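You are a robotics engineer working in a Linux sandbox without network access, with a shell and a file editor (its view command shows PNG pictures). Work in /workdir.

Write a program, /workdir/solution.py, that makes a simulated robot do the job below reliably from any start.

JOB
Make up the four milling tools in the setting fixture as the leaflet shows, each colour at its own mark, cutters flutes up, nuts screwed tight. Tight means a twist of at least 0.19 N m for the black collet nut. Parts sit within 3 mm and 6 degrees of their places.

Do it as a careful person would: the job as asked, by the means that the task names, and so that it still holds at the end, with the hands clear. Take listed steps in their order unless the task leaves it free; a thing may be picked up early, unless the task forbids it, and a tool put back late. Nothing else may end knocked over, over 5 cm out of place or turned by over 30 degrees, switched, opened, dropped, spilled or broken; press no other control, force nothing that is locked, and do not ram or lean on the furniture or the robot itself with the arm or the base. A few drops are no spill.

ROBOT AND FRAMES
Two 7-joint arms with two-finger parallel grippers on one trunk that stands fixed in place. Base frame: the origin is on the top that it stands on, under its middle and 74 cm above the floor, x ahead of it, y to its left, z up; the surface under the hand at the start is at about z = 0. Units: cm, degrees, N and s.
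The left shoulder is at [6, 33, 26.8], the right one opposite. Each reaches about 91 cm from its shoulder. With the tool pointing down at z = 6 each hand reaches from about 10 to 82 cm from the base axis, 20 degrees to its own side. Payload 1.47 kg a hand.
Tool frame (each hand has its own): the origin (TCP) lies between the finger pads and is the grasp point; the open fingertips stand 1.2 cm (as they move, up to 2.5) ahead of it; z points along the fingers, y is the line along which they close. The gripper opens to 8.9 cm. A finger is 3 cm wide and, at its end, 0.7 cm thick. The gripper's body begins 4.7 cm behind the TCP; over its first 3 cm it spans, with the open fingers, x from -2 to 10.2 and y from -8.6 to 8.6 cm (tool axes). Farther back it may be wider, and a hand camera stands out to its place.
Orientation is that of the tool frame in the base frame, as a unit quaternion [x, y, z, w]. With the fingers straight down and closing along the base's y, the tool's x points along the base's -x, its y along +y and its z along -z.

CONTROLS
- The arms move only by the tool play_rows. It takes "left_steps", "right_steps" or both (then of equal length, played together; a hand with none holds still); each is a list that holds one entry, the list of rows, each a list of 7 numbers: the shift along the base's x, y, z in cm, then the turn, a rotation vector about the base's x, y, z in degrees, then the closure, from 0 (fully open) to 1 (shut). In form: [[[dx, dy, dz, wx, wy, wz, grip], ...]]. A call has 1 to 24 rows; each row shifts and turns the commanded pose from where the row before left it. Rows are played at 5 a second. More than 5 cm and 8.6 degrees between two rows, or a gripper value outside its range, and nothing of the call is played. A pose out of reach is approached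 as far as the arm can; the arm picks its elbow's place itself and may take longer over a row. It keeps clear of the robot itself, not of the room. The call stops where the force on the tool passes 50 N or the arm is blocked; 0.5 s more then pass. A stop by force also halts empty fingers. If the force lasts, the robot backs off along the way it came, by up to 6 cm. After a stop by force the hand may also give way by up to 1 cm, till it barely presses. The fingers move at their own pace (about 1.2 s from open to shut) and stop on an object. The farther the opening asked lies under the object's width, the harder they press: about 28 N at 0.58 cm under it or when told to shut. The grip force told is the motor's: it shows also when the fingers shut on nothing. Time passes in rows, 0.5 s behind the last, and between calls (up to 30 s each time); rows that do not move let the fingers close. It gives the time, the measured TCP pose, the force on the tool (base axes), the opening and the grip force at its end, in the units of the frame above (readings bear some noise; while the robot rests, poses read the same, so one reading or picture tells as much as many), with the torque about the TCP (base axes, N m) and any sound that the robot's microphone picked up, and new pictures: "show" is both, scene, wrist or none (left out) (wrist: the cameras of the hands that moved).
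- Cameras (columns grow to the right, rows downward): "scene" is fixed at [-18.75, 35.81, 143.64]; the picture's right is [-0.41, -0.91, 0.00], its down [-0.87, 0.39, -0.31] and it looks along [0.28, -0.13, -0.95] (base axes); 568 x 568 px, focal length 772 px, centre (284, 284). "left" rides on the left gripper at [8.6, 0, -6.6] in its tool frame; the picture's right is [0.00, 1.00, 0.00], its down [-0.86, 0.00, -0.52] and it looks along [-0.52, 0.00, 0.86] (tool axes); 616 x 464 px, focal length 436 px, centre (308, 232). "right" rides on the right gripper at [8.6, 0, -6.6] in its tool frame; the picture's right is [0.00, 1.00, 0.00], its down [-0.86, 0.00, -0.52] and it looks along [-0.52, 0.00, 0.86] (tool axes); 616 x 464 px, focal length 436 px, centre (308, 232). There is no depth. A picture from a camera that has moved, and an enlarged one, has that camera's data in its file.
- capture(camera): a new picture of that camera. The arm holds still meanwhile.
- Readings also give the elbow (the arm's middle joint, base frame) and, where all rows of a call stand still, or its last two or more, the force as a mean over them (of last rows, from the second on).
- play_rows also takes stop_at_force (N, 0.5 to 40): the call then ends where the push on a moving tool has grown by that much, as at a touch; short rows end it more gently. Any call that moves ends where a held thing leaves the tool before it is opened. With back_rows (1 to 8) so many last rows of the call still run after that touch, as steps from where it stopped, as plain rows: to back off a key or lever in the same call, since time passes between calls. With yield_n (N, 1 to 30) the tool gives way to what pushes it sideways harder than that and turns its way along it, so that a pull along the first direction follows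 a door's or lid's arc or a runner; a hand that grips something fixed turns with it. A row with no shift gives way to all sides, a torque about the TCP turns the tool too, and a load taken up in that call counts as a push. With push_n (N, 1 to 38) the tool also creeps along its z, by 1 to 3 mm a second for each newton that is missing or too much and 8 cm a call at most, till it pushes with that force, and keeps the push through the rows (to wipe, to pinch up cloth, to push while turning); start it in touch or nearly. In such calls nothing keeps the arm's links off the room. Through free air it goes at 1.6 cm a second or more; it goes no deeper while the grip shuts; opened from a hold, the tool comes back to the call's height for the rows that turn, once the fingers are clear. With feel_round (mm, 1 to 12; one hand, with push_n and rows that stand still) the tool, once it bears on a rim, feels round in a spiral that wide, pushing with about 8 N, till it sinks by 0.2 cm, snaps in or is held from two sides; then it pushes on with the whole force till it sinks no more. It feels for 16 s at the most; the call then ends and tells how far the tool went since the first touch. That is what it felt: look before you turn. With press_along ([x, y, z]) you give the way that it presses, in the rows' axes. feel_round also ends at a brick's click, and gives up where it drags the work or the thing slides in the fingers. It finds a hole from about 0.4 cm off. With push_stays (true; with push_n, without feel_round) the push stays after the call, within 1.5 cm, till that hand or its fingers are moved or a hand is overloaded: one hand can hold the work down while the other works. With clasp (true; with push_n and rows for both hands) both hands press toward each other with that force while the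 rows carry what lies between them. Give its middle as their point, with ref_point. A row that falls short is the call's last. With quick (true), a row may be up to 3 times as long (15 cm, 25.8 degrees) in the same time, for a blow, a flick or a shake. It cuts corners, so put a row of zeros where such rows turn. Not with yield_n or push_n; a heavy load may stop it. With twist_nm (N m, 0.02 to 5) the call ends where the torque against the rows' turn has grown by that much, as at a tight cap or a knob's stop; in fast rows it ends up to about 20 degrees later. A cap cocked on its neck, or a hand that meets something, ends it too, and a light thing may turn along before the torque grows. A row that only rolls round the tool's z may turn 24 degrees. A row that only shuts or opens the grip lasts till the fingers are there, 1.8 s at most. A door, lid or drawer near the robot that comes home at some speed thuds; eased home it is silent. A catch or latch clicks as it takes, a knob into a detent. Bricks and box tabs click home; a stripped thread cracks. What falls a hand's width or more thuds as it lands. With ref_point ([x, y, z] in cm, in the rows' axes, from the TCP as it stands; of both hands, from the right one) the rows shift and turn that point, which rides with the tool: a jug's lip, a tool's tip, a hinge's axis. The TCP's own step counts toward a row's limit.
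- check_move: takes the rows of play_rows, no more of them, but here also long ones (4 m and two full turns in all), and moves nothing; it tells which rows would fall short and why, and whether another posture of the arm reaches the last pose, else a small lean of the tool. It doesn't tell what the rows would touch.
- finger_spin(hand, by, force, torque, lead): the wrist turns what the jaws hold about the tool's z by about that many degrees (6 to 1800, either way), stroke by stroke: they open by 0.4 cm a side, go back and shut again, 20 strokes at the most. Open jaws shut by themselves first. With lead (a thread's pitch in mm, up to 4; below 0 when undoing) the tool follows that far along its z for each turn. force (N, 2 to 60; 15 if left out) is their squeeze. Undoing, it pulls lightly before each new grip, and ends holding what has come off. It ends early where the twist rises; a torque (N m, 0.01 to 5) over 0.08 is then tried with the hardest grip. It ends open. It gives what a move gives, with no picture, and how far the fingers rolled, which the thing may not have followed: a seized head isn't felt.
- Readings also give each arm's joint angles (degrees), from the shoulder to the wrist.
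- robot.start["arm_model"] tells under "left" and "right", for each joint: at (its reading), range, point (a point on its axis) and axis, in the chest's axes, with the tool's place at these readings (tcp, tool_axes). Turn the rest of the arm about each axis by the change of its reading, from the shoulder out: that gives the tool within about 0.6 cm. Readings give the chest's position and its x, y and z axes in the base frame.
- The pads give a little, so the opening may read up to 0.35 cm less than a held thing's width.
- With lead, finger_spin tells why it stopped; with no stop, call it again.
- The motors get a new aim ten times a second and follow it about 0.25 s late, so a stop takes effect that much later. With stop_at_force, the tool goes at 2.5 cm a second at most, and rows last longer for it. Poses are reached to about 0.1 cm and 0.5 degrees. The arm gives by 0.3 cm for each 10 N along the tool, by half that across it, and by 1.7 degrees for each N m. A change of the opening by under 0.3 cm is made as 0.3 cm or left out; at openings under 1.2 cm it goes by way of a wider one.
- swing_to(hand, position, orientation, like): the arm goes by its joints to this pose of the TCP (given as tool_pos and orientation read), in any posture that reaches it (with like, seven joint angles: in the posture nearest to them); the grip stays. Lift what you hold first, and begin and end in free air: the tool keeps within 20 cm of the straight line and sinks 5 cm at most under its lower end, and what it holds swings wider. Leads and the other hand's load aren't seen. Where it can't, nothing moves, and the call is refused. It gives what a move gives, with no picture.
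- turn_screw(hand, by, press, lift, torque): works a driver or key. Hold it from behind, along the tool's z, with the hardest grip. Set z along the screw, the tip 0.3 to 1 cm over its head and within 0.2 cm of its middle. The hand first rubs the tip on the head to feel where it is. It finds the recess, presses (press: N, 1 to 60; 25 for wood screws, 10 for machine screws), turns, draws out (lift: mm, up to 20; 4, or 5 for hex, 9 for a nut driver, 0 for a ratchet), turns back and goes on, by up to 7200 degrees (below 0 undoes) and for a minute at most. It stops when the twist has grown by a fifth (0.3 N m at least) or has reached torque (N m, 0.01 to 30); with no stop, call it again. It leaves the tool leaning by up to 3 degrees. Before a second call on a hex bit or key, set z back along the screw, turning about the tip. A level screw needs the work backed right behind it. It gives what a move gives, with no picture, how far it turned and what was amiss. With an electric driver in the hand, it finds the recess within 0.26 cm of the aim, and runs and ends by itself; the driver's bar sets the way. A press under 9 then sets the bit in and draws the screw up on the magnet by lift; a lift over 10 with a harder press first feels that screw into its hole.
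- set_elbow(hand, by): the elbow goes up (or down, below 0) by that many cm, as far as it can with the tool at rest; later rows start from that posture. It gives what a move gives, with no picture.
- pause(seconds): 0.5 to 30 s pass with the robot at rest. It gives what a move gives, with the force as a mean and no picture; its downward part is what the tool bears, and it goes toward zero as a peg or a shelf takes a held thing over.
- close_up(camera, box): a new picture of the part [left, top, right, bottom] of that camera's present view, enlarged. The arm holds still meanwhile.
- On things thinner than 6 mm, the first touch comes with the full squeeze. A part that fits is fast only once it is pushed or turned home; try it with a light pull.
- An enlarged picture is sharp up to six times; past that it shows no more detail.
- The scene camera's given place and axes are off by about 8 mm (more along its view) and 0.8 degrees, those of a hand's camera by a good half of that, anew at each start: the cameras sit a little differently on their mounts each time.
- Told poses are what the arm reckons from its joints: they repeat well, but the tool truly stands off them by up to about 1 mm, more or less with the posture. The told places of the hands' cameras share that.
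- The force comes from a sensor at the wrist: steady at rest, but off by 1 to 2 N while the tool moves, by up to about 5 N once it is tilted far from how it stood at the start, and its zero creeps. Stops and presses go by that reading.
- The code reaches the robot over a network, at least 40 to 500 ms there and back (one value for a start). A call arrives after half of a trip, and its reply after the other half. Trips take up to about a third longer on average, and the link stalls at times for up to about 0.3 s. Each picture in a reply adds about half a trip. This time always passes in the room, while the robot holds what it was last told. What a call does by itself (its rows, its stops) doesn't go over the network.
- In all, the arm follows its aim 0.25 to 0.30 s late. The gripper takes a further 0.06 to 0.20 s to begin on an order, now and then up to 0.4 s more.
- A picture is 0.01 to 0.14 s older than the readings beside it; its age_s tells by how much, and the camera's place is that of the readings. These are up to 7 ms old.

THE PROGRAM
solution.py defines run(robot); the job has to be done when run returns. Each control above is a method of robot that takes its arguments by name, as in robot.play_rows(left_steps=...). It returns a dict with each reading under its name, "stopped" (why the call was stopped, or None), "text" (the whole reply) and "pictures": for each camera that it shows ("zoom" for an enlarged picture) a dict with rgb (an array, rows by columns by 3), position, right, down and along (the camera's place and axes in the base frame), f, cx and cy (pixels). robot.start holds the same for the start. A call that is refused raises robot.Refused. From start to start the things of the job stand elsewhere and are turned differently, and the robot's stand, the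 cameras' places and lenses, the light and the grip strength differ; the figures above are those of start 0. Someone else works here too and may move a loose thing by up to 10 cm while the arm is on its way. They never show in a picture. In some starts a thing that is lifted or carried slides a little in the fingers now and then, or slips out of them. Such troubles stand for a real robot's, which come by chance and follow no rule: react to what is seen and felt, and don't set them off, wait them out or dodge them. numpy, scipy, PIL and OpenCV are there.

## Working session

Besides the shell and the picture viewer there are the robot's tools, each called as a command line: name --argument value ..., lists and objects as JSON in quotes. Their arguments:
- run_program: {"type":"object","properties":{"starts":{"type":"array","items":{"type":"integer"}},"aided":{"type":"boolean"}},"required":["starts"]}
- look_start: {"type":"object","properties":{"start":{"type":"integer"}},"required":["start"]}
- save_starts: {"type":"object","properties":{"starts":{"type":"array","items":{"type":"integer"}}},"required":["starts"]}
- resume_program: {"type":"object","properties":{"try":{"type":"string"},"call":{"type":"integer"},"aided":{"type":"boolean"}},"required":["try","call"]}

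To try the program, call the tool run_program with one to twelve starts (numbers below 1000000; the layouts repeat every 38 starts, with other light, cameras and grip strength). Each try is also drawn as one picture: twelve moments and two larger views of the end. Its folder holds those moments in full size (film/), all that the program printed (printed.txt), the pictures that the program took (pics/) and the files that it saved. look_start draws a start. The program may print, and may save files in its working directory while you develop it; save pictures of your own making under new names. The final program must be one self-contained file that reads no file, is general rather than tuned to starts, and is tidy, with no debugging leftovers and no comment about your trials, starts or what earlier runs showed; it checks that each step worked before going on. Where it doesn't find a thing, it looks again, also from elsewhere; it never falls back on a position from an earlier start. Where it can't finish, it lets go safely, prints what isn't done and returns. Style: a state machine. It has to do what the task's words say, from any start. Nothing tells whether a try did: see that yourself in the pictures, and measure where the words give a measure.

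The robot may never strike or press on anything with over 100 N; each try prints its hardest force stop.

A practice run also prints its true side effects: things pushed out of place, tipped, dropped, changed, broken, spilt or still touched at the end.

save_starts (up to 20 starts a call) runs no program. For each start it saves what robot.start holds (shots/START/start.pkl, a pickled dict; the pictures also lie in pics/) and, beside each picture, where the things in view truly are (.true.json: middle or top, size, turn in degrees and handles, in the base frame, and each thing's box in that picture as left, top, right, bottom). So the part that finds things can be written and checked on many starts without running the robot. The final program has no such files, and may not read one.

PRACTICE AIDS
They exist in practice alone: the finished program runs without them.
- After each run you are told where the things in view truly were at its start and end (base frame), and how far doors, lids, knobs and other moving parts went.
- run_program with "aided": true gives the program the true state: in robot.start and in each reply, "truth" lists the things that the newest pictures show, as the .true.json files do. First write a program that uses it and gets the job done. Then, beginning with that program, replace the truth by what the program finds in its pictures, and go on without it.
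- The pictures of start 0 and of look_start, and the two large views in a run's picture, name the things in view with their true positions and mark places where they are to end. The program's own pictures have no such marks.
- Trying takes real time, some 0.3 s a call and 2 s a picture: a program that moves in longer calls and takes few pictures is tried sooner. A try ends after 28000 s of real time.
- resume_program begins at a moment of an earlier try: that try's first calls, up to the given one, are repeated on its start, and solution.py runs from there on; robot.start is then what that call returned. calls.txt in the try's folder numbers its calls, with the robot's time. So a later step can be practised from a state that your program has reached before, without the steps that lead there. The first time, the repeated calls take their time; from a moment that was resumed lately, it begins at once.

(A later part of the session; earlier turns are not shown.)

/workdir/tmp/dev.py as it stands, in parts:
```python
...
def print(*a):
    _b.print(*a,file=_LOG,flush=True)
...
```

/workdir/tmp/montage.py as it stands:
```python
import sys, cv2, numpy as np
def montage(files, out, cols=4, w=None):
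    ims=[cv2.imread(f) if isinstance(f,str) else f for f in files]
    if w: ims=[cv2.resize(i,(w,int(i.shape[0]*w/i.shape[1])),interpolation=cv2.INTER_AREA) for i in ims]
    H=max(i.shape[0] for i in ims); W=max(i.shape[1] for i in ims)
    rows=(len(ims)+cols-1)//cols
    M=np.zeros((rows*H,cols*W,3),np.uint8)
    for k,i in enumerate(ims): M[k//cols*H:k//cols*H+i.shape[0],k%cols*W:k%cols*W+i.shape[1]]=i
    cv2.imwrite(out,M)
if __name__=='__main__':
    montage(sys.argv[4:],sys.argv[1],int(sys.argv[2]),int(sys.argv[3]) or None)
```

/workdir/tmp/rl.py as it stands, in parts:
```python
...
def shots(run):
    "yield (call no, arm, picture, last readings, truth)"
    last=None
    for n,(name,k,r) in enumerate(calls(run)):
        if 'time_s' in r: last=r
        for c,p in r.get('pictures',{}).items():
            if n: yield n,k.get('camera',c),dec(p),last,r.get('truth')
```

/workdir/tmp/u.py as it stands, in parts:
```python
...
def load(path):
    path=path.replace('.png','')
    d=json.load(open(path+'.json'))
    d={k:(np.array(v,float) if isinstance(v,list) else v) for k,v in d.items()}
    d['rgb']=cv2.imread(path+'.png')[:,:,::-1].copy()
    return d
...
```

```bash
cd /workdir && cat tmp/dev.py tmp/rl.py tmp/lib.py tmp/lib0.py tmp/t1.py; ls runs
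```

```text
# ---------------------------------------------------------------- DEV HARNESS
import pickle as _pickle, time as _time, builtins as _b, traceback as _tb
_LOG=open('log.txt','w')
def print(*a):
    _b.print(*a,file=_LOG,flush=True)
class _Spy:
    def __init__(s,r):
        s._r=r; s.Refused=r.Refused; s.start=r.start; s.calls=[]; s.truth={}; s._keep('start',{},r.start)
    def _keep(s,name,k,r):
        q=dict(r)
        q['pictures']={c:dict(p,rgb=cv2.imencode('.png',p['rgb'],[cv2.IMWRITE_PNG_COMPRESSION,1])[1]) for c,p in r.get('pictures',{}).items()}
        s.calls.append((name,k,q))
        if r.get('pictures'): s.truth=r.get('truth')
    def __getattr__(s,name):
        def f(**k):
            try: r=getattr(s._r,name)(**k)
            except s.Refused as e:
                s.calls.append((name,k,{'refused':str(e)})); print('  #%d REFUSED'%(len(s.calls)-1),name,e); raise
            s._keep(name,k,r); n=len(s.calls)-1
            g=lambda v:','.join('%g'%x for x in v)
            h=k.get('hand') or ('left' if 'left_steps' in k else 'right')
            if 'time_s' in r:
                ex=[l[:160] for l in r['text'].split('\n') if not l.startswith(('left_','right_','chest','time_s')) and 'allow' not in l and 'so far' not in l]
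                print('  #%d'%n,name if name!='play_rows' else len(k[h+'_steps'][0]),h[0],r['time_s'],g(r[h+'_tool_pos']),'yp %.1f,%.1f'%yaw_and_pitch(Rotation.from_quat(r[h+'_orientation']).as_matrix()),'F',g(r[h+'_force']),'Tz',r[h+'_ft_torque'][2],'w',r[h+'_width'],r[h+'_gripper_force'],'j',g(np.round(r[h+'_joint angles'])),*ex)
            else: print('  #%d'%n,name,k.get('camera',''),r['text'][:200] if name=='check_move' else '')
            return r
        return f
_run=run
def run(robot):
    spy=_Spy(robot); t0=_time.time(); c0=_time.process_time()
    globals()['_SPY']=spy
    try: _run(spy)
    except BaseException:
        print(_tb.format_exc()); raise
    finally:
        _pickle.dump(spy.calls,open('calls.pkl','wb')); print('REAL %.0f CPU %.0f'%(_time.time()-t0,_time.process_time()-c0))
        for l in [l for l in open('log.txt') if not l.startswith(' ')][-6:]: _b.print(l[:160],end='')
import pickle, glob, cv2, numpy as np
def calls(run):
    d=sorted(glob.glob('/workdir/runs/'+run))[-1]
    C=pickle.load(open(d+'/calls.pkl','rb'))
    return C
def dec(p): return dict(p,rgb=cv2.imdecode(p['rgb'],1)) if p['rgb'].ndim<3 else p
def shots(run):
    "yield (call no, arm, picture, last readings, truth)"
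    last=None
    for n,(name,k,r) in enumerate(calls(run)):
        if 'time_s' in r: last=r
        for c,p in r.get('pictures',{}).items():
            if n: yield n,k.get('camera',c),dec(p),last,r.get('truth')
import glob as _g
for _f in sorted(_g.glob('/workdir/src/*.py')): exec(compile(open(_f).read(),_f,'exec'))
from rl import *
from montage import montage
import time
np.set_printoptions(suppress=True,linewidth=170,precision=2)
def tpart(t):
    n=t['name'].split(); k=n[-1]; c=n[0]
    if k not in KINDS: return None
    p=upright(k,c,t['centre'],t['centre'][2]-shape_of(k,c).length/2)
    return replace(p,slot=direction(float(t['yaw'])))
def overlay(v,parts,scale=1,crop=None):
    im=cv2.resize(v.rgb[...,::-1],None,fx=scale,fy=scale,interpolation=cv2.INTER_CUBIC)
    for p in parts:
        for q in v.project(p.outline(v.eye)[0] if isinstance(p,Part) else p)*scale-.5: cv2.circle(im,tuple(np.round(np.clip(q,-999,9999)*8).astype(int)),5,(255,0,255),-1,cv2.LINE_AA,3)
    if crop: im=cv2.getRectSubPix(im,(crop,crop),tuple(float(a) for a in v.project(parts[0].middle)*scale))
    return im
import numpy as np, cv2, pickle, json, time
from scipy.spatial.transform import Rotation as Rot
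LOG=open('log.txt','w')
_print=print
def print(*a): _print(*a,file=LOG,flush=True)
def ori(psi,pitch=0):
    return Rot.from_euler('z',psi,degrees=True)*Rot.from_euler('x',180,degrees=True)*Rot.from_euler('y',pitch,degrees=True)
def wrap(a): return (a+180)%360-180
class Arm:
    def __init__(s,R,name):
        s.R=R; s.n=name; s.g=0.0; s.base=np.array([6,33. if name=='left' else -33]); s.sg=1 if name=='left' else -1
    @property
    def pos(s): return np.array(s.R.last[s.n+'_tool_pos'])
    @property
    def rot(s): return Rot.from_quat(s.R.last[s.n+'_orientation'])
    @property
    def j(s): return np.array(s.R.last[s.n+'_joint angles'])
    def rows(s,rows,**k):
        r=s.R.r.play_rows(**{s.n+'_steps':[[list(map(float,x)) for x in rows]]},**k); s.R.last=r
        s.rep(); return r
    def call(s,name,**k):
        r=getattr(s.R.r,name)(**k); s.R.last=r; print(name,k); s.rep(); return r
    def rep(s):
        r=s.R.last
        ex={k[:60]:str(v)[:150] for k,v in r.items() if k not in s.R.keys and not any(w in k for w in ('allow','mean force','so far','stopped in'))}
        f=lambda v:','.join('%g'%x for x in v)
        print(' ',s.n[0],r['time_s'],f(r[s.n+'_tool_pos']),'psi%.0f'%s.psi_pitch()[0],'F',f(r[s.n+'_force']),'T',f(r[s.n+'_ft_torque']),'w',r[s.n+'_width'],r[s.n+'_gripper_force'],(r['stopped'] or '')[:110],ex or '')
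        if 'out of reach' in r['text']: raise RuntimeError('reach')
    def psi_pitch(s):
        M=s.rot.as_matrix(); psi=np.degrees(np.arctan2(M[0,1],-M[1,1]))
        Z=ori(psi).inv().apply(M[:,2]); return psi,np.degrees(np.arctan2(Z[0],Z[2]))
    def polar(s,p):
        d=np.array(p[:2])-s.base; return np.hypot(*d),np.degrees(np.arctan2(d[1],d[0]))
    def path(s,poses,**k):
        rows=[]; p,q=s.pos,s.rot
        for P,Q in poses:
            d=P-p; w=(Q*q.inv()).as_rotvec(degrees=True)
            n=int(max(1,np.ceil(np.linalg.norm(d)/4.9),np.ceil(np.linalg.norm(w)/8.5)))
            rows+=[list(d/n)+list(w/n)+[s.g]]*n; p,q=P,Q
        for i in range(0,len(rows),24):
            r=s.rows(rows[i:i+24],**k)
            if r['stopped']: break
        return r
    def arc(s,p,psi,pitch=0,**k):
        r0,a0=s.polar(s.pos); r1,a1=s.polar(p); ps,pi=s.psi_pitch()
        g=s.sg*s.j[6]; rel0=g+wrap(ps-a0-g); rel1=wrap(psi-a1)
        A=np.array([r0,a0,s.pos[2],rel0,pi]); B=np.array([r1,a1,p[2],rel1,pitch]); D=B-A
        n=int(np.ceil(max(1,np.sqrt(D[0]**2+D[2]**2+(np.radians(D[1])*max(r0,r1))**2)/4.8,np.hypot(D[1]+D[3],D[4])/8.4)))
        poses=[]
        for t in np.arange(1,n+1)/n:
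            r,a,z,rel,pi=A+D*t
            poses.append((np.r_[s.base+r*np.array([np.cos(np.radians(a)),np.sin(np.radians(a))]),z],ori(a+rel,pi)))
        return s.path(poses,**k)
    def goto(s,p,rot=None,g=None,step=4.5,**k):
        if g is not None: s.g=g
        d=np.array(p,float)-s.pos
        w=np.zeros(3) if rot is None else (rot*s.rot.inv()).as_rotvec(degrees=True)
        n=int(max(1,np.ceil(np.linalg.norm(d)/step),np.ceil(np.linalg.norm(w)/8)))
        rows=[list(d/n)+list(w/n)+[s.g]]*n
        for i in range(0,n,24):
            r=s.rows(rows[i:i+24],**k)
            if r['stopped']: break
        return r
    def z(s,z,**k): return s.goto([*s.pos[:2],z],**k)
    def grip(s,g):
        s.g=g; return s.rows([[0]*6+[g]])
    def width(s,w): return s.grip(1-w/8.9)
    def look(s,target,dist,psi,pitch=0):
        R=ori(psi,pitch)
        al=R.apply([-0.517,0,0.856]); c=np.array(target)-al*dist
        return s.arc(c-R.apply([8.6,0,-6.6]),psi,pitch)
    def cap(s,tag=''):
        r=s.R.r.capture(camera=s.n); s.pic=r['pictures'][s.n]; s.R.log(tag,s,s.pic,r); return s.pic
    def zoom(s,p,rad,tag=''):
        pic=s.pic
        (u,v),z=proj(pic,p); h=rad*pic['f']/z
        H,W=pic['rgb'].shape[:2]
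        box=[int(max(0,u-h)),int(max(0,v-h)),int(min(W,u+h)),int(min(H,v+h))]
        r=s.R.r.close_up(camera=s.n,box=box)
        z=r['pictures']['zoom']; s.R.log(tag,s,z,r); return z
class Rob:
    def __init__(s,r):
        s.r=r; s.last=r.start; s.L=Arm(s,'left'); s.Rr=Arm(s,'right'); s.data=[]
        s.keys={'stopped','text','time_s','chest position','chest axes','pictures','truth'}|{a+b for a in ('left_','right_') for b in ('tool_pos','orientation','force','ft_torque','width','gripper_force','joint angles','elbow')}
    def log(s,tag,arm,pic,r):
        s.data.append(dict(pic,tag=tag,arm=arm.n,tcp=arm.pos,quat=arm.rot.as_quat(),j=arm.j,width=s.last[arm.n+'_width'],truth=r.get('truth')))
        s.truth=r.get('truth')
    def save(s): pickle.dump(s.data,open('data.pkl','wb'))
    def tr(s,*names):
        for t in s.truth or []:
            if all(n in t['name'] for n in names) and t['centre'][2]>1.4: print('   TRUTH',t['name'],t['centre'],t['yaw'],t['tilt'],t['foot_top_z'])
def proj(pic,p):
    d=np.array(p)-pic['position']; z=d@pic['along']
    return np.array([pic['cx']+pic['f']*(d@pic['right'])/z,pic['cy']+pic['f']*(d@pic['down'])/z]),z
def run(robot):
    R=Rob(robot)
    try: main(R,R.L,R.Rr,robot)
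    finally: R.save()
from lib import *
for run in ('010_start0','010_start10','010_start30','010_start25'):
    cams={'left':Camera(),'right':Camera()}; V=[];T={}
    for n,a,p,l,t in shots(run):
        v=View(p,cams[a],np.array(l[a+'_tool_pos']),l[a+'_width']); V.append(v)
        for x in t: T[x['name']+str(np.round(x['centre']))]=x
    t0=time.time()
    F=max((find_marks(v) for v in V),key=lambda f:len(f[1]))[0]
    print(run,[len(find_marks(v)[1]) for v in V],F)
    for a in cams:
        f,sh=calibrate(cams[a],[v for v in V if v.camera is cams[a]],F); print('  ',a,f.origin,round(f.yaw,2),round(sh,2),cams[a].mount,cams[a].gains)
    t1=time.time(); Lf,s=find_leaflet(V,F); print('  leaflet',Lf.to_base([9.65,0,0]),round(Lf.yaw-90,1),round(s,2),[(x['centre'],x['yaw']) for x in T.values() if x['name']=='leaflet'][:1]); t2=time.time()
    TP=[p for p in map(tpart,T.values()) if p]
    for k in KINDS:
        o=[]
        for c in (COLOURS if k!='nut' else ['black']):
            R=find_stored(V,k,c,lambda p:0<p[0]<75 and abs(p[1])<80)
            for s,p in R[:6 if k=='nut' else 2]:
                q=min([q for q in TP if q.kind==k and q.colour==c],key=lambda q:flat_distance(q.foot,p.foot))
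                e='%s %.1f/%.1f'%(c[0],s,flat_distance(q.foot,p.foot))
                if k=='holder' and p is R[0][1]:
                    h,sc=find_slot(V,p); e+=' slot %.0f (%.2f)'%(wrap(heading(h.slot)-heading(q.slot),180),sc)
                o.append(e)
        print('  ',k,' | '.join(o))
    print('  time %.1f %.1f %.1f'%(t1-t0,t2-t1,time.time()-t2))
002_start1
004_start0
005_start0
006_start0
007_start38
008_start38
009_start38
010_start0
010_start10
010_start25
010_start30
```

```bash
cd /workdir && cat solution.py | sed -n 1,400p | tail -80; cat tmp/montage.py; cat shots/0/pics/000_scene.true.json | head -c 2500; ls shots/0 shots/0/pics runs/010_start0
```

```text
        (u,v),z=proj(pic,p); h=rad*pic['f']/z
        H,W=pic['rgb'].shape[:2]
        box=[int(max(0,u-h)),int(max(0,v-h)),int(min(W,u+h)),int(min(H,v+h))]
        r=s.R.r.close_up(camera=s.n,box=box)
        z=r['pictures']['zoom']; s.R.log(tag,s,z,r); return z
class Rob:
    def __init__(s,r):
        s.r=r; s.last=r.start; s.L=Arm(s,'left'); s.Rr=Arm(s,'right'); s.data=[]
        s.keys={'stopped','text','time_s','chest position','chest axes','pictures','truth'}|{a+b for a in ('left_','right_') for b in ('tool_pos','orientation','force','ft_torque','width','gripper_force','joint angles','elbow')}
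    def log(s,tag,arm,pic,r):
        s.data.append(dict(pic,tag=tag,arm=arm.n,tcp=arm.pos,quat=arm.rot.as_quat(),j=arm.j,width=s.last[arm.n+'_width'],truth=r.get('truth')))
        s.truth=r.get('truth')
    def save(s): pickle.dump(s.data,open('data.pkl','wb'))
    def tr(s,*names):
        for t in s.truth or []:
            if all(n in t['name'] for n in names) and t['centre'][2]>1.4: print('   TRUTH',t['name'],t['centre'],t['yaw'],t['tilt'],t['foot_top_z'])
def proj(pic,p):
    d=np.array(p)-pic['position']; z=d@pic['along']
    return np.array([pic['cx']+pic['f']*(d@pic['right'])/z,pic['cy']+pic['f']*(d@pic['down'])/z]),z
def run(robot):
    R=Rob(robot)
    try: main(R,R.L,R.Rr,robot)
    finally: pass
def main(R,L,Rr,robot):
    for A in (L,Rr): A.z(38)
    for A in sorted((L,Rr),key=lambda A:-A.sg*A.pos[1]):
        A.arc([40,45*A.sg,38],90 if A.sg*A.j[6]>0 else -90,5)
    for A in (L,Rr):
        s=A.sg
        for p,psi,pi in [([40,45*s,38],90*s,5),([42,45*s,38],0,12),([42,18*s,38],0,12),([40,22*s,38],-90*s,5)]:
            A.arc(p,psi,pi); A.cap()
        A.arc([36,62*s,36],45*s)
    if abs(robot.start['left_tool_pos'][0]-34.73)<.01:
        A=Rr; A.arc([35,-10,30],0)
        for d in (0,0,.03,.03,.03,-.03,-.03,-.03,.1,-.1,0):
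            A.rows([[d,d,0,0,0,0,0]])
        for d in (.2,.2,-.2,-.2):
            A.rows([[0,0,0,d,0,0,0]])
        for i in range(4): A.rows([[0,0,-.25,0,0,0,0]]*2)
        A.call('swing_to',hand='right',position=[35,-10,30],orientation=list(A.rot.as_quat()),like=[38,-20,0,125,0,80,38])
        A.rows([[0,0,0,0,0,0,0]])


# ---------------------------------------------------------------- DEV HARNESS
import pickle as _pickle, time as _time, builtins as _b, traceback as _tb
_LOG=open('log.txt','w')
def print(*a):
    _b.print(*a,file=_LOG,flush=True)
class _Spy:
    def __init__(s,r):
        s._r=r; s.Refused=r.Refused; s.start=r.start; s.calls=[]; s.truth={}; s._keep('start',{},r.start)
    def _keep(s,name,k,r):
        q=dict(r)
        q['pictures']={c:dict(p,rgb=cv2.imencode('.png',p['rgb'],[cv2.IMWRITE_PNG_COMPRESSION,1])[1]) for c,p in r.get('pictures',{}).items()}
        s.calls.append((name,k,q))
        if r.get('pictures'): s.truth=r.get('truth')
    def __getattr__(s,name):
        def f(**k):
            try: r=getattr(s._r,name)(**k)
            except s.Refused as e:
                s.calls.append((name,k,{'refused':str(e)})); print('  #%d REFUSED'%(len(s.calls)-1),name,e); raise
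            s._keep(name,k,r); n=len(s.calls)-1
            g=lambda v:','.join('%g'%x for x in v)
            h=k.get('hand') or ('left' if 'left_steps' in k else 'right')
            if 'time_s' in r:
                ex=[l[:160] for l in r['text'].split('\n') if not l.startswith(('left_','right_','chest','time_s')) and 'allow' not in l and 'so far' not in l]
                print('  #%d'%n,name if name!='play_rows' else len(k[h+'_steps'][0]),h[0],r['time_s'],g(r[h+'_tool_pos']),'yp %.1f,%.1f'%yaw_and_pitch(Rotation.from_quat(r[h+'_orientation']).as_matrix()),'F',g(r[h+'_force']),'Tz',r[h+'_ft_torque'][2],'w',r[h+'_width'],r[h+'_gripper_force'],'j',g(np.round(r[h+'_joint angles'])),*ex)
            else: print('  #%d'%n,name,k.get('camera',''),r['text'][:200] if name=='check_move' else '')
            return r
        return f
_run=run
def run(robot):
    spy=_Spy(robot); t0=_time.time(); c0=_time.process_time()
    globals()['_SPY']=spy
    try: _run(spy)
    except BaseException:
        print(_tb.format_exc()); raise
    finally:
        _pickle.dump(spy.calls,open('calls.pkl','wb')); print('REAL %.0f CPU %.0f'%(_time.time()-t0,_time.process_time()-c0))
        for l in [l for l in open('log.txt') if not l.startswith(' ')][-6:]: _b.print(l[:160],end='')
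import sys, cv2, numpy as np
def montage(files, out, cols=4, w=None):
    ims=[cv2.imread(f) if isinstance(f,str) else f for f in files]
    if w: ims=[cv2.resize(i,(w,int(i.shape[0]*w/i.shape[1])),interpolation=cv2.INTER_AREA) for i in ims]
    H=max(i.shape[0] for i in ims); W=max(i.shape[1] for i in ims)
    rows=(len(ims)+cols-1)//cols
    M=np.zeros((rows*H,cols*W,3),np.uint8)
    for k,i in enumerate(ims): M[k//cols*H:k//cols*H+i.shape[0],k%cols*W:k%cols*W+i.shape[1]]=i
    cv2.imwrite(out,M)
if __name__=='__main__':
    montage(sys.argv[4:],sys.argv[1],int(sys.argv[2]),int(sys.argv[3]) or None)
{"time_s": 0.0, "things": [{"name": "red tool holder", "centre": [30.1, 55.5, 6.8], "size": [4.7, 5.0, 12.0], "yaw": -43.0, "tilt": 0, "foot_top_z": [0.8, 12.8], "box": [65, 307, 95, 336]}, {"name": "red collet", "centre": [33.1, -22.3, 2.3], "size": [2.5, 2.5, 3.4], "yaw": -92.0, "tilt": 0, "foot_top_z": [0.6, 4.0], "box": [441, 155, 455, 171]}, {"name": "red milling cutter", "centre": [44.6, -30.8, 4.8], "size": [0.6, 0.6, 8.0], "yaw": -76.0, "tilt": 0, "foot_top_z": [0.8, 8.8], "box": [456, 86, 466, 104]}, {"name": "yellow tool holder", "centre": [21.7, 52.2, 6.8], "size": [4.7, 5.0, 12.0], "yaw": -108.0, "tilt": 0, "foot_top_z": [0.8, 12.8], "box": [99, 341, 127, 371]}, {"name": "yellow collet", "centre": [32.8, -33.1, 2.3], "size": [2.5, 2.5, 3.4], "yaw": -92.0, "tilt": 0, "foot_top_z": [0.6, 4.0], "box": [488, 137, 503, 153]}, {"name": "yellow milling cutter", "centre": [42.0, -20.3, 4.8], "size": [0.8, 0.8, 8.0], "yaw": -76.0, "tilt": 0, "foot_top_z": [0.8, 8.8], "box": [416, 115, 425, 133]}, {"name": "green tool holder", "centre": [33.4, 47.1, 6.8], "size": [4.7, 5.0, 12.0], "yaw": 2.0, "tilt": 0, "foot_top_z": [0.8, 12.8], "box": [102, 273, 131, 302]}, {"name": "green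 collet", "centre": [33.3, -16.9, 2.3], "size": [2.5, 2.5, 3.4], "yaw": -92.0, "tilt": 0, "foot_top_z": [0.6, 4.0], "box": [417, 165, 430, 180]}, {"name": "green milling cutter", "centre": [43.3, -25.5, 4.8], "size": [1.0, 1.0, 8.0], "yaw": -76.0, "tilt": 0, "foot_top_z": [0.8, 8.8], "box": [436, 100, 446, 119]}, {"name": "blue tool holder", "centre": [25.0, 43.8, 6.8], "size": [4.7, 5.0, 12.0], "yaw": -58.0, "tilt": 0, "foot_top_z": [0.8, 12.8], "box": [135, 306, 154, 336]}, {"name": "blue collet", "centre": [32.9, -27.7, 2.3], "size": [2.5, 2.5, 3.4], "yaw": -92.0, "tilt": 0, "foot_top_z": [0.6, 4.0], "box": [465, 146, 479, 162]}, {"name": "blue milling cutter", "centre": [40.7, -15.1, 4.8], "size": [1.2, 1.2, 8.0], "yaw": -76.0, "tilt": 0, "foot_top_z": [0.8, 8.8], "box": [395, 129, 405, 149]}, {"name": "black collet nut", "centre": [17.3, -1.0, 1.3], "size": [4.2, 4.2, 2.6], "yaw": 100.0, "tilt": 0, "foot_top_z": [0.0, 2.6], "box": [375, 263, 398, 287]}, {"name": "black collet nut", "centre": [14.1, -10.2, 1.3], "size": [4.2, 4.2, 2.6], "yaw": 103.0, "tilt": 0, "foot_top_z": [0.0, 2.6], "box": [425, 259, 448, 283]}, {"name": "black collet nut", "centre": [22.0, -14.3, 1.3], "size": [4.2, 4.2, 2.6], "yaw": 121.0, "tilt": 0, "foot_top_z": [0.0, 2.6], "box": [425, 216, 448, 240]}, {"runs/010_start0:
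calls.pkl
calls.txt
film
film.png
log.txt
pics
printed.txt
solution.py

shots/0:
pics
start.pkl

shots/0/pics:
000_left.json
000_left.png
000_left.true.json
000_right.json
000_right.png
000_right.true.json
000_scene.json
000_scene.png
000_scene.true.json
```

View /workdir/start0/pics/000_scene.png

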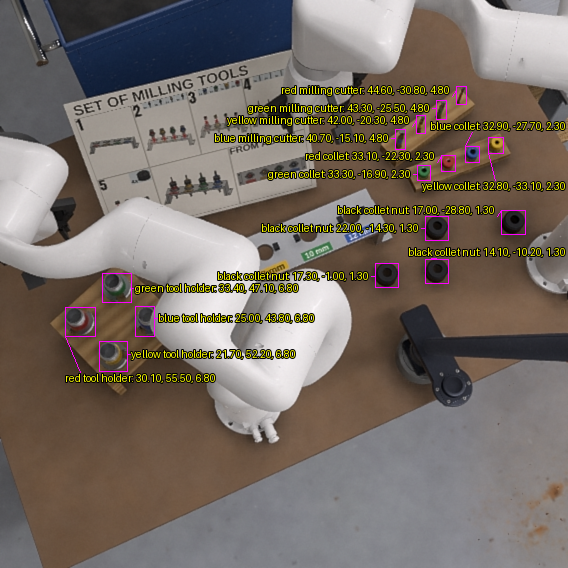

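```bash
cd /workdir/tmp && cat > lay.py <<'E'
import json,glob,numpy as np,pickle
def things(s):
    T={}
    for f in glob.glob('/workdir/shots/%d/pics/*.true.json'%s):
        for t in json.load(open(f))['things']: T[t['name']+str(np.round(t['centre']))]=t
    return list(T.values())
if __name__=='__main__':
    L=pickle.load(open('labels.pkl','rb'))
    print(type(L), list(L.items())[:1] if isinstance(L,dict) else L[:1])
    names=set()
    for s in range(38):
        T=things(s); names|={t['name'] for t in T}
        f=lambda n:' '.join('%.0f,%.0f'%tuple(t['centre'][:2])+('/%.0f'%t['yaw'] if 'nut' not in n else '') for t in T if t['name'].endswith(n))
        print(s,'| L',f('leaflet'),'| S',f('stand'),'| Co',f('collet block'),'| Cu',f('cutter block'),'| N',f('nut'))
    print(names)
E
python3 lay.py
```

```text
<class 'dict'> [(0, [('y', np.float64(24.1), np.float64(18.5)), ('g', np.float64(24.3), np.float64(9.3)), ('b', np.float64(24.2), np.float64(0.5))])]
0 | L  | S  | Co  | Cu  | N 17,-1 14,-10 22,-14 17,-29
1 | L  | S  | Co  | Cu  | N 14,3 12,-11 14,-18 20,-33
2 | L  | S  | Co  | Cu  | N 18,-5 14,-13 15,-23 24,-37
3 | L 59,4/-91 | S  | Co  | Cu  | N 18,-30 19,-38 18,-45
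4 | L  | S  | Co  | Cu  | N 12,-4 18,-13 13,-21 22,-32
5 | L 51,16/-82 | S 24,39/-81 | Co  | Cu 42,-23/-96 | N 12,-20 21,-18 22,-31 18,-39
6 | L  | S  | Co  | Cu  | N 19,-10 25,-26 17,-25 18,-33
7 | L 55,-4/-83 | S  | Co  | Cu  | N 16,-20 16,-38 23,-36
8 | L 60,-3/-89 | S 33,26/-102 | Co 32,-39/-85 | Cu  | N 19,-26 18,-39 25,-42
9 | L  | S  | Co  | Cu  | N 16,-11 24,-12 15,-23 21,-29
10 | L  | S  | Co  | Cu  | N 50,12 48,22 43,28 50,44
11 | L  | S  | Co  | Cu  | N 16,-18 16,-32 18,-39 13,-54
12 | L  | S  | Co  | Cu  | N 11,-8 20,-8 11,-20 17,-27
13 | L  | S  | Co  | Cu  | N 20,-29 17,-46 15,-54 16,-61
14 | L 50,12/-88 | S 22,47/-74 | Co  | Cu  | N 13,3 13,-17 22,-18 32,-36
15 | L 52,18/-80 | S 28,53/-107 | Co  | Cu  | N 12,1 19,-8 14,-20 20,-29
16 | L  | S  | Co  | Cu  | N 17,-27 13,-42 26,-43 22,-60
17 | L  | S  | Co  | Cu  | N 17,-18 17,-27 28,-34 19,-42
18 | L 59,4/-87 | S  | Co  | Cu  | N 22,-19 11,-20 17,-38 25,-48
19 | L 53,23/-88 | S  | Co 34,-18/-93 | Cu 48,-21/-76 | N 12,-2 11,-15 26,-25 22,-19
20 | L  | S 37,22/-80 | Co  | Cu  | N 18,-32 13,-48 22,-50 12,-57
21 | L 54,10/-95 | S 28,39/-83 | Co  | Cu  | N 20,-20 26,-29 19,-29 24,-44
22 | L  | S  | Co  | Cu  | N 19,-5 12,-7 14,-22 20,-34
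23 | L 57,23/-91 | S 34,50/-66 | Co  | Cu  | N 24,-16 22,-24
24 | L  | S 44,48/-103 | Co  | Cu  | N 18,-2 22,-20 19,-29
25 | L  | S  | Co  | Cu  | N 11,-5 9,-14 18,-19 10,-22
26 | L  | S  | Co  | Cu  | N 13,-20 18,-28 23,-34 29,-45
27 | L  | S  | Co  | Cu  | N 14,-8 21,-11 15,-21 18,-32
28 | L  | S 43,30/-83 | Co  | Cu  | N 22,-31 13,-26 26,-40 12,-51
29 | L 50,7/-94 | S  | Co  | Cu  | N 16,-20 18,-26 23,-36 29,-47
30 | L  | S 34,22/-90 | Co  | Cu  | N 18,-42 14,-50 22,-55
31 | L  | S  | Co  | Cu  | N 18,-35 11,-47 12,-55 20,-55
32 | L  | S  | Co  | Cu  | N 13,-6 15,-16 13,-25 28,-37
33 | L  | S  | Co  | Cu  | N 53,12 46,28 42,39 54,44
34 | L 49,19/-77 | S  | Co  | Cu  | N 12,-4 13,-14 17,-26 20,-19
35 | L  | S  | Co  | Cu  | N 10,-6 21,-10 8,-21 20,-26
36 | L  | S  | Co  | Cu  | N 15,-2 15,-10 13,-20 24,-21
37 | L  | S  | Co  | Cu  | N 20,-25 15,-40 22,-35 13,-51
{'blue collet', 'collet block', 'green milling cutter', 'red milling cutter', 'blue tool holder', 'yellow tool holder', 'green tool holder', 'leaflet', 'red tool holder', 'holder stand', 'yellow milling cutter', 'black collet nut', 'cutter block', 'yellow collet', 'blue milling cutter', 'red collet', 'green collet'}
```

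```bash
cd /workdir/tmp && python3 -c "
from lib import *
ims=[p['rgb'][...,::-1] for r in ('010_start0','010_start10') for n,a,p,l,t in shots(r)]
montage(ims,'m.jpg',4,460)
"; head -30 ../runs/010_start0/log.txt; cat ../runs/010_start0/printed.txt
```

```text
  #1 1 l 1.4 34.76,53.83,37.98 yp -180.0,0.0 F 0,-0.1,-0.1 Tz -0.01 w 8.88 0.1 j -56,-24,15,114,6,89,138
  #2 2 r 2.4 38.7,5.54,37.89 yp -180.0,-0.0 F 0,0,-0.4 Tz 0.0 w 8.88 0.0 j 46,7,5,84,-1,89,-130
  #3 11 l 5.2 39.96,44.99,37.99 yp 89.9,5.0 F -0.2,-0.2,-0.3 Tz 0.01 w 8.88 0.0 j -34,-24,14,115,1,86,68
  #4 14 r 9.3 40.03,-44.98,38.01 yp 90.0,4.9 F 0,-0.2,-0.3 Tz 0.0 w 8.88 0.0 j 11,-23,-26,112,-5,90,-103
  #5 1 l 10.1 39.98,45.01,37.99 yp 90.0,5.0 F 0.1,-0.1,0.2 Tz 0.01 w 8.88 0.0 j -34,-24,14,115,1,86,68
  #6 capture left 
  #7 11 l 13.1 41.98,44.98,38.06 yp -0.1,12.0 F -0.5,-0.7,0 Tz 0.01 w 8.88 0.3 j -16,-28,-3,122,3,75,-20
  #8 capture left 
  #9 6 l 15.8 42.04,18.08,37.96 yp 0.1,12.0 F 0.1,-0.4,0.1 Tz 0.02 w 8.88 0.0 j -6,-28,23,120,8,75,15
  #10 capture left 
  #11 11 l 18.9 40,22,37.99 yp -90.1,4.6 F 0,0,0.1 Tz 0.01 w 8.88 0.0 j 12,-24,2,115,5,87,-76
  #12 capture left 
  #13 17 l 23.9 36.06,61.95,35.93 yp 45.2,0.0 F 0.1,-0.1,0 Tz 0.0 w 8.88 0.1 j -24,-12,-17,108,-4,84,5
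  #14 22 r 29.6 40.1,-45,37.93 yp -89.8,5.1 F 0.1,0,0.1 Tz 0.0 w 8.88 0.0 j -24,-23,6,115,-2,86,71
  #15 capture right 
  #16 11 r 32.6 41.92,-45.01,38.09 yp -0.0,11.9 F -0.1,-0.2,-0.1 Tz 0.0 w 8.88 0.1 j -6,-28,-11,121,-2,75,-16
  #17 capture right 
  #18 6 r 34.6 42.01,-17.97,37.92 yp -0.2,12.0 F 0.2,0.1,0.1 Tz -0.01 w 8.88 0.0 j 4,-27,16,120,4,75,19
  #19 capture right 
  #20 11 r 37.5 39.98,-22.02,38.02 yp 90.0,5.1 F 0.2,0.2,-0.2 Tz -0.01 w 8.88 0.0 j 21,-24,-5,115,3,87,-74
  #21 capture right 
  #22 17 r 41.7 35.97,-61.95,36.02 yp -45.3,-0.2 F 0,0,0.2 Tz 0.0 w 8.88 0.1 j -17,-13,-23,108,-5,84,6
  #23 13 r 44.9 35.02,-9.99,30.07 yp 0.2,0.3 F -0.1,0.2,0.4 Tz 0.0 w 8.88 0.0 j 16,-23,19,126,7,76,31
  #24 1 r 45.7 35.02,-10.08,30.05 yp 0.3,0.0 F 0.1,-0.1,0 Tz -0.01 w 8.88 0.0 j 16,-23,19,126,7,76,31
  #25 1 r 46.5 35.02,-10.08,30.05 yp 0.3,0.0 F 0,-0.1,-0.1 Tz -0.01 w 8.88 0.0 j 16,-23,19,126,7,76,31
  #26 1 r 47.2 35.05,-9.97,30.04 yp 0.3,-0.0 F 0.1,0,-0.1 Tz -0.01 w 8.88 0.1 j 16,-22,19,126,7,76,31
  #27 1 r 48.0 35.05,-9.98,30.05 yp 0.3,0.0 F -0.1,-0.1,-0.1 Tz 0.0 w 8.88 0.1 j 16,-22,19,126,7,76,31
  #28 1 r 48.8 35.05,-9.98,30.05 yp 0.3,0.0 F 0,-0.1,-0.2 Tz 0.0 w 8.88 0.0 j 16,-22,19,126,7,76,31
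  #29 1 r 49.6 35.05,-9.98,30.05 yp 0.3,0.0 F 0,-0.1,0 Tz -0.02 w 8.88 0.1 j 16,-22,19,126,7,76,31
  #30 1 r 50.4 35.05,-9.98,30.05 yp 0.3,0.0 F 0,0,-0.2 Tz 0.0 w 8.88 0.0 j 16,-22,19,126,7,76,31
swing_to {'hand': 'right', 'position': [35, -10, 30], 'orientation': [np.float64(0.9999880002159958), np.float64(0.003999952000863983), np.float64(-0.0019999760REAL 54 CPU 0
```

View /workdir/tmp/m.jpg

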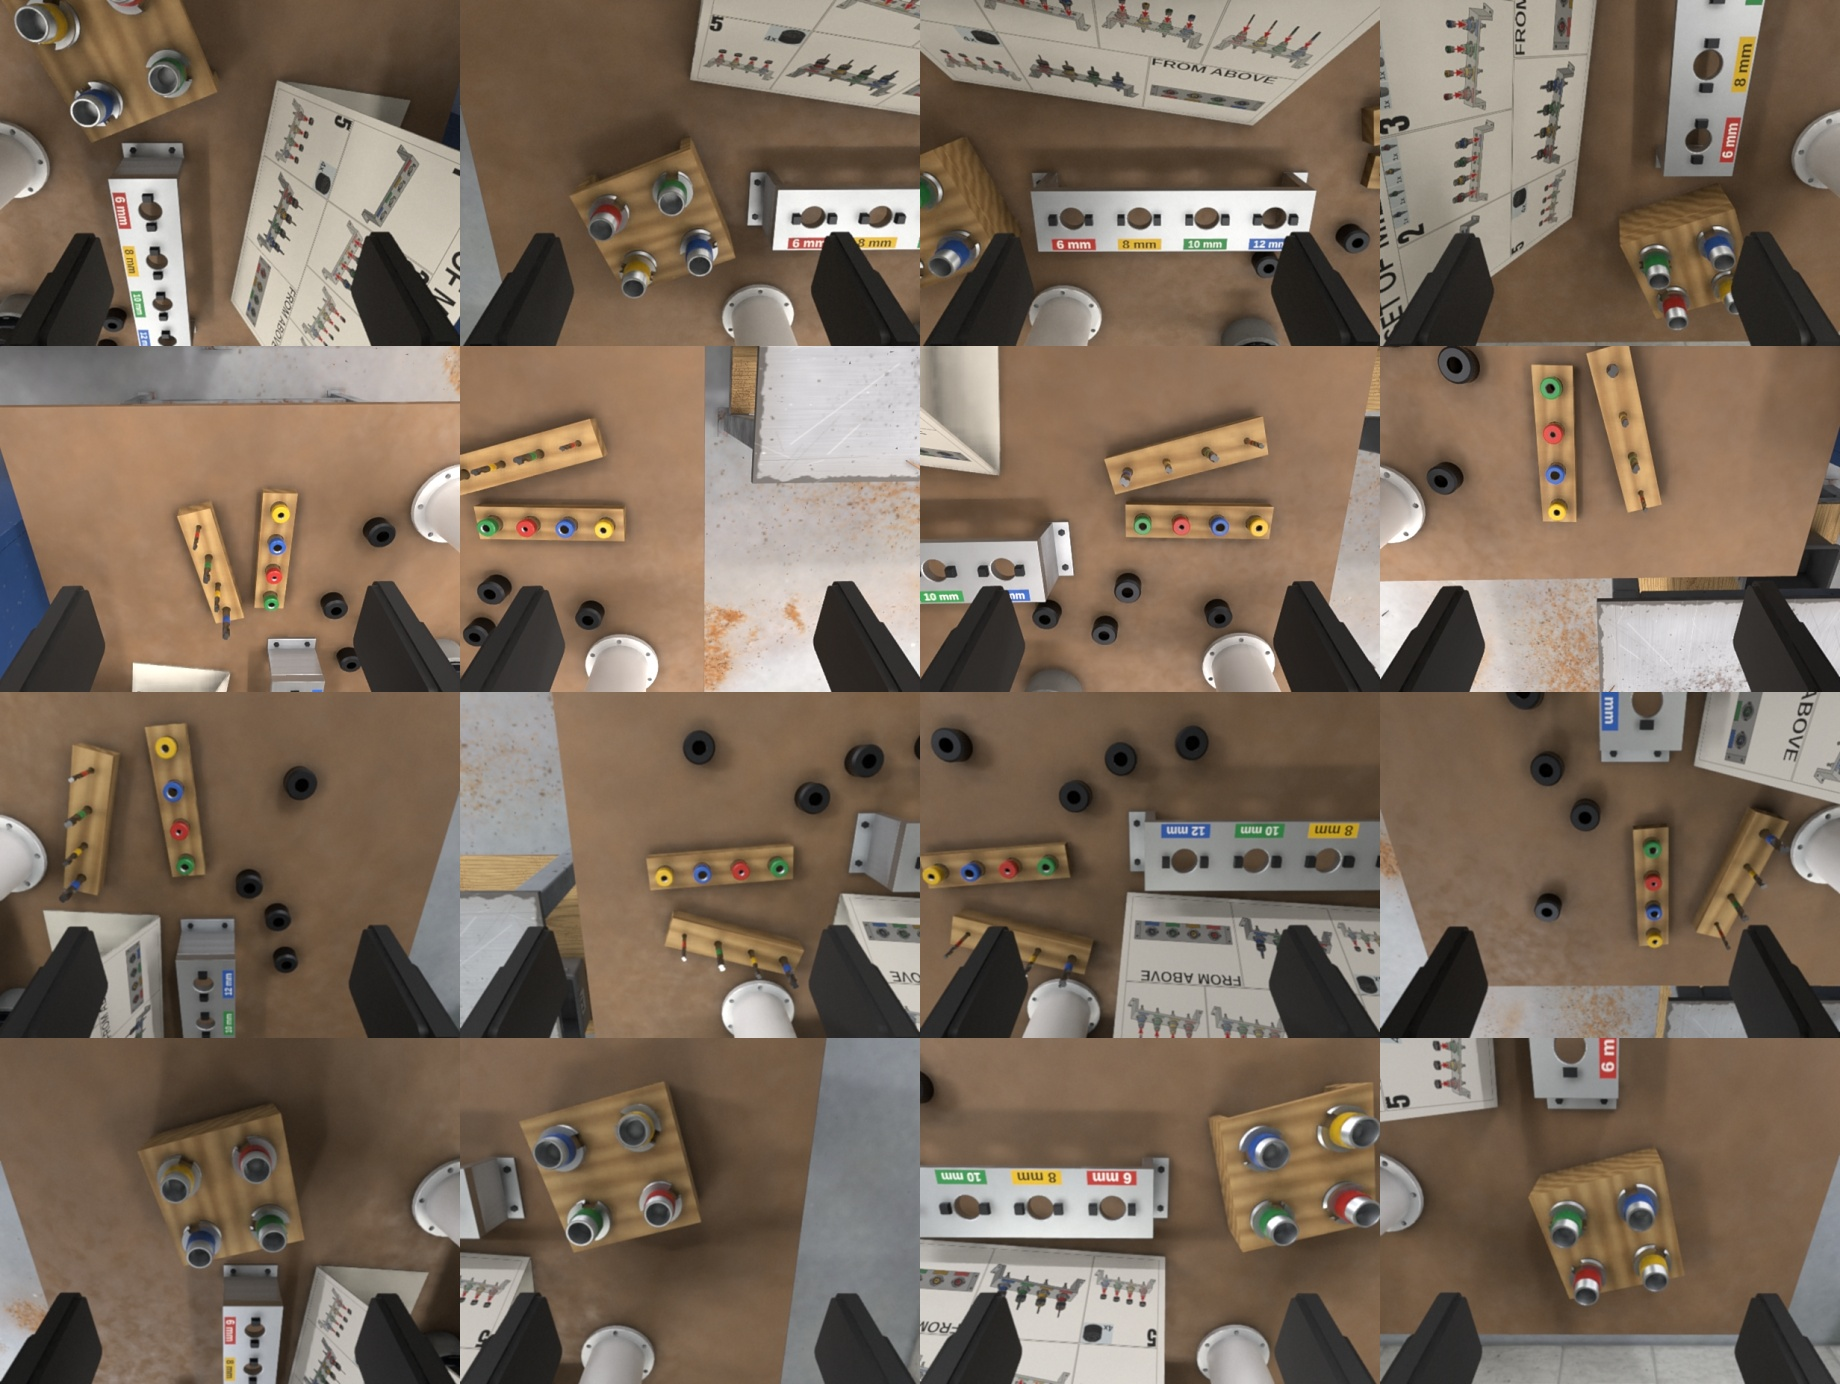

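```bash
cd /workdir/tmp && python3 -c "
import pickle,numpy as np
s=pickle.load(open('../shots/0/start.pkl','rb'))
for h in ('right',):
    m=s['arm_model'][h]
    print(m.keys() if isinstance(m,dict) else type(m))
    for k,v in m.items():
        if isinstance(v,list) and isinstance(v[0],dict):
            for j in v: print(j)
        else: print(k,v)
print(s.keys())
D=pickle.load(open('../runs/007_start38/data.pkl','rb'))
for d in D: print(d['tag'],d['arm'],d['tcp'],d['width'],d['rgb'].shape,round(d['f']))
D=pickle.load(open('../runs/005_start0/data.pkl','rb'))
for d in D: print(d['tag'],d['arm'],d['tcp'],d['width'],d['rgb'].shape,round(d['f']))
"
```

```text
dict_keys(['at', 'range', 'point', 'axis', 'slides', 'tcp', 'tool_axes'])
at [45.72, 5.36, 4.23, 93.44, -0.49, 81.29, -129.99]
range [[-175.0, 175.0], [-116.0, 118.0], [-175.0, 175.0], [-3.0, 181.0], [-175.0, 175.0], [-95.0, 178.0], [-175.0, 175.0]]
point [[6.0, -33.0, 0.0], [6.0, -33.0, 0.0], [7.91, -31.04, 29.18], [11.27, -27.04, 28.69], [33.84, -0.24, 31.11], [33.84, -0.24, 31.11], [38.73, 5.56, 21.4]]
axis [[0.0, 0.0, 1.0], [-0.7159, 0.6982, 0.0], [0.0652, 0.0669, 0.9956], [-0.7652, 0.6438, 0.0069], [0.6354, 0.7569, -0.1528], [-0.7661, 0.6428, -0.0016], [0.0004, -0.002, -1.0]]
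slides [False, False, False, False, False, False, False]
tcp [38.73, 5.53, 6.42]
tool_axes [[-1.0, 0.0002, -0.0004], [0.0002, 1.0, -0.002], [0.0004, -0.002, -1.0]]
dict_keys(['stopped', 'text', 'time_s', 'left_tool_pos', 'left_orientation', 'left_force', 'left_ft_torque', 'left_width', 'left_gripper_force', 'left_joint angles', 'left_elbow', 'right_tool_pos', 'right_orientation', 'right_force', 'right_ft_torque', 'right_width', 'right_gripper_force', 'right_joint angles', 'right_elbow', 'chest position', 'chest axes', 'pictures', 'arm_model'])
pre left [33.37 47.05 19.91] 8.87 (464, 616, 3) 436
prez left [33.37 47.05 19.91] 8.87 (464, 616, 3) 1026
held0 left [33.42 47.13 12.2 ] 3.6 (464, 616, 3) 436
held left [28.93 10.48 21.63] 3.6 (464, 616, 3) 436
sidez left [28.93 10.48 21.63] 3.6 (568, 568, 3) 3644
sidez left [29.04 10.49 12.2 ] 3.6 (568, 568, 3) 3644
post left [29.02 10.51 19.95] 5.42 (464, 616, 3) 436
postz left [29.02 10.51 19.95] 5.42 (464, 616, 3) 1321
pre right [ 33.25 -16.9   11.02] 4.19 (464, 616, 3) 436
held0 right [ 33.36 -16.94   5.48] 2.48 (464, 616, 3) 436
held right [29.09 10.35 18.54] 2.48 (464, 616, 3) 436
sidez left [42.03 41.94 34.01] 5.49 (568, 568, 3) 3644
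post right [28.97 10.35 20.  ] 4.25 (464, 616, 3) 436
sidez left [42.03 41.94 34.01] 5.49 (568, 568, 3) 3644
pre right [ 43.29 -25.57  14.  ] 3.04 (464, 616, 3) 436
held0 right [ 43.26 -25.43   8.83] 0.99 (464, 616, 3) 436
held right [29.02 10.38 22.52] 0.99 (464, 616, 3) 436
sidez left [42.03 41.94 34.01] 5.49 (568, 568, 3) 3644
in right [29.02 10.43 18.63] 0.99 (464, 616, 3) 436
post right [29.08 10.39 24.02] 2.94 (464, 616, 3) 436
sidez left [42.03 41.94 34.01] 5.49 (568, 568, 3) 3644
pre right [ 21.96 -14.32  10.02] 6.48 (464, 616, 3) 436
held0 right [ 22.04 -14.31   3.  ] 4.19 (464, 616, 3) 436
held right [29.01 10.35 23.01] 4.19 (464, 616, 3) 436
sidez left [42.03 41.94 34.01] 5.49 (568, 568, 3) 3644
sidez left [42.02 41.95 34.01] 5.49 (568, 568, 3) 3644
in right [29.04 10.44 15.16] 4.19 (464, 616, 3) 436
fix left [32.26 14.95 33.18] 8.88 (464, 616, 3) 436
fix left [28.74 22.15 36.47] 8.88 (464, 616, 3) 436
fix left [28.88  7.86 36.47] 8.88 (464, 616, 3) 436
fix left [30.18 15.05 31.42] 8.88 (464, 616, 3) 436
fix left [28.73 21.23 19.38] 8.88 (464, 616, 3) 436
fix left [31.62  5.99 19.36] 8.88 (464, 616, 3) 436
fixz left [31.62  5.99 19.36] 8.88 (464, 616, 3) 1604
fix right [32.05 14.99 33.17] 8.88 (464, 616, 3) 436
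fix right [28.86 22.06 36.44] 8.88 (464, 616, 3) 436
fix right [28.8   7.95 36.5 ] 8.88 (464, 616, 3) 436
fix right [30.19 14.98 31.5 ] 8.88 (464, 616, 3) 436
fix right [28.82 26.72 19.46] 8.88 (464, 616, 3) 436
fix right [31.54  6.01 19.33] 8.88 (464, 616, 3) 436
fixz right [31.54  6.01 19.33] 8.88 (464, 616, 3) 1580
fing right [31.58  6.04 19.36] 6.0 (464, 616, 3) 436
fing right [31.58  6.04 19.36] 4.2 (464, 616, 3) 436
fing right [31.58  6.04 19.36] 2.48 (464, 616, 3) 436
fing right [31.59  6.04 19.35] 1.0 (464, 616, 3) 436
fing right [31.59  6.04 19.35] 0.0 (464, 616, 3) 436
```

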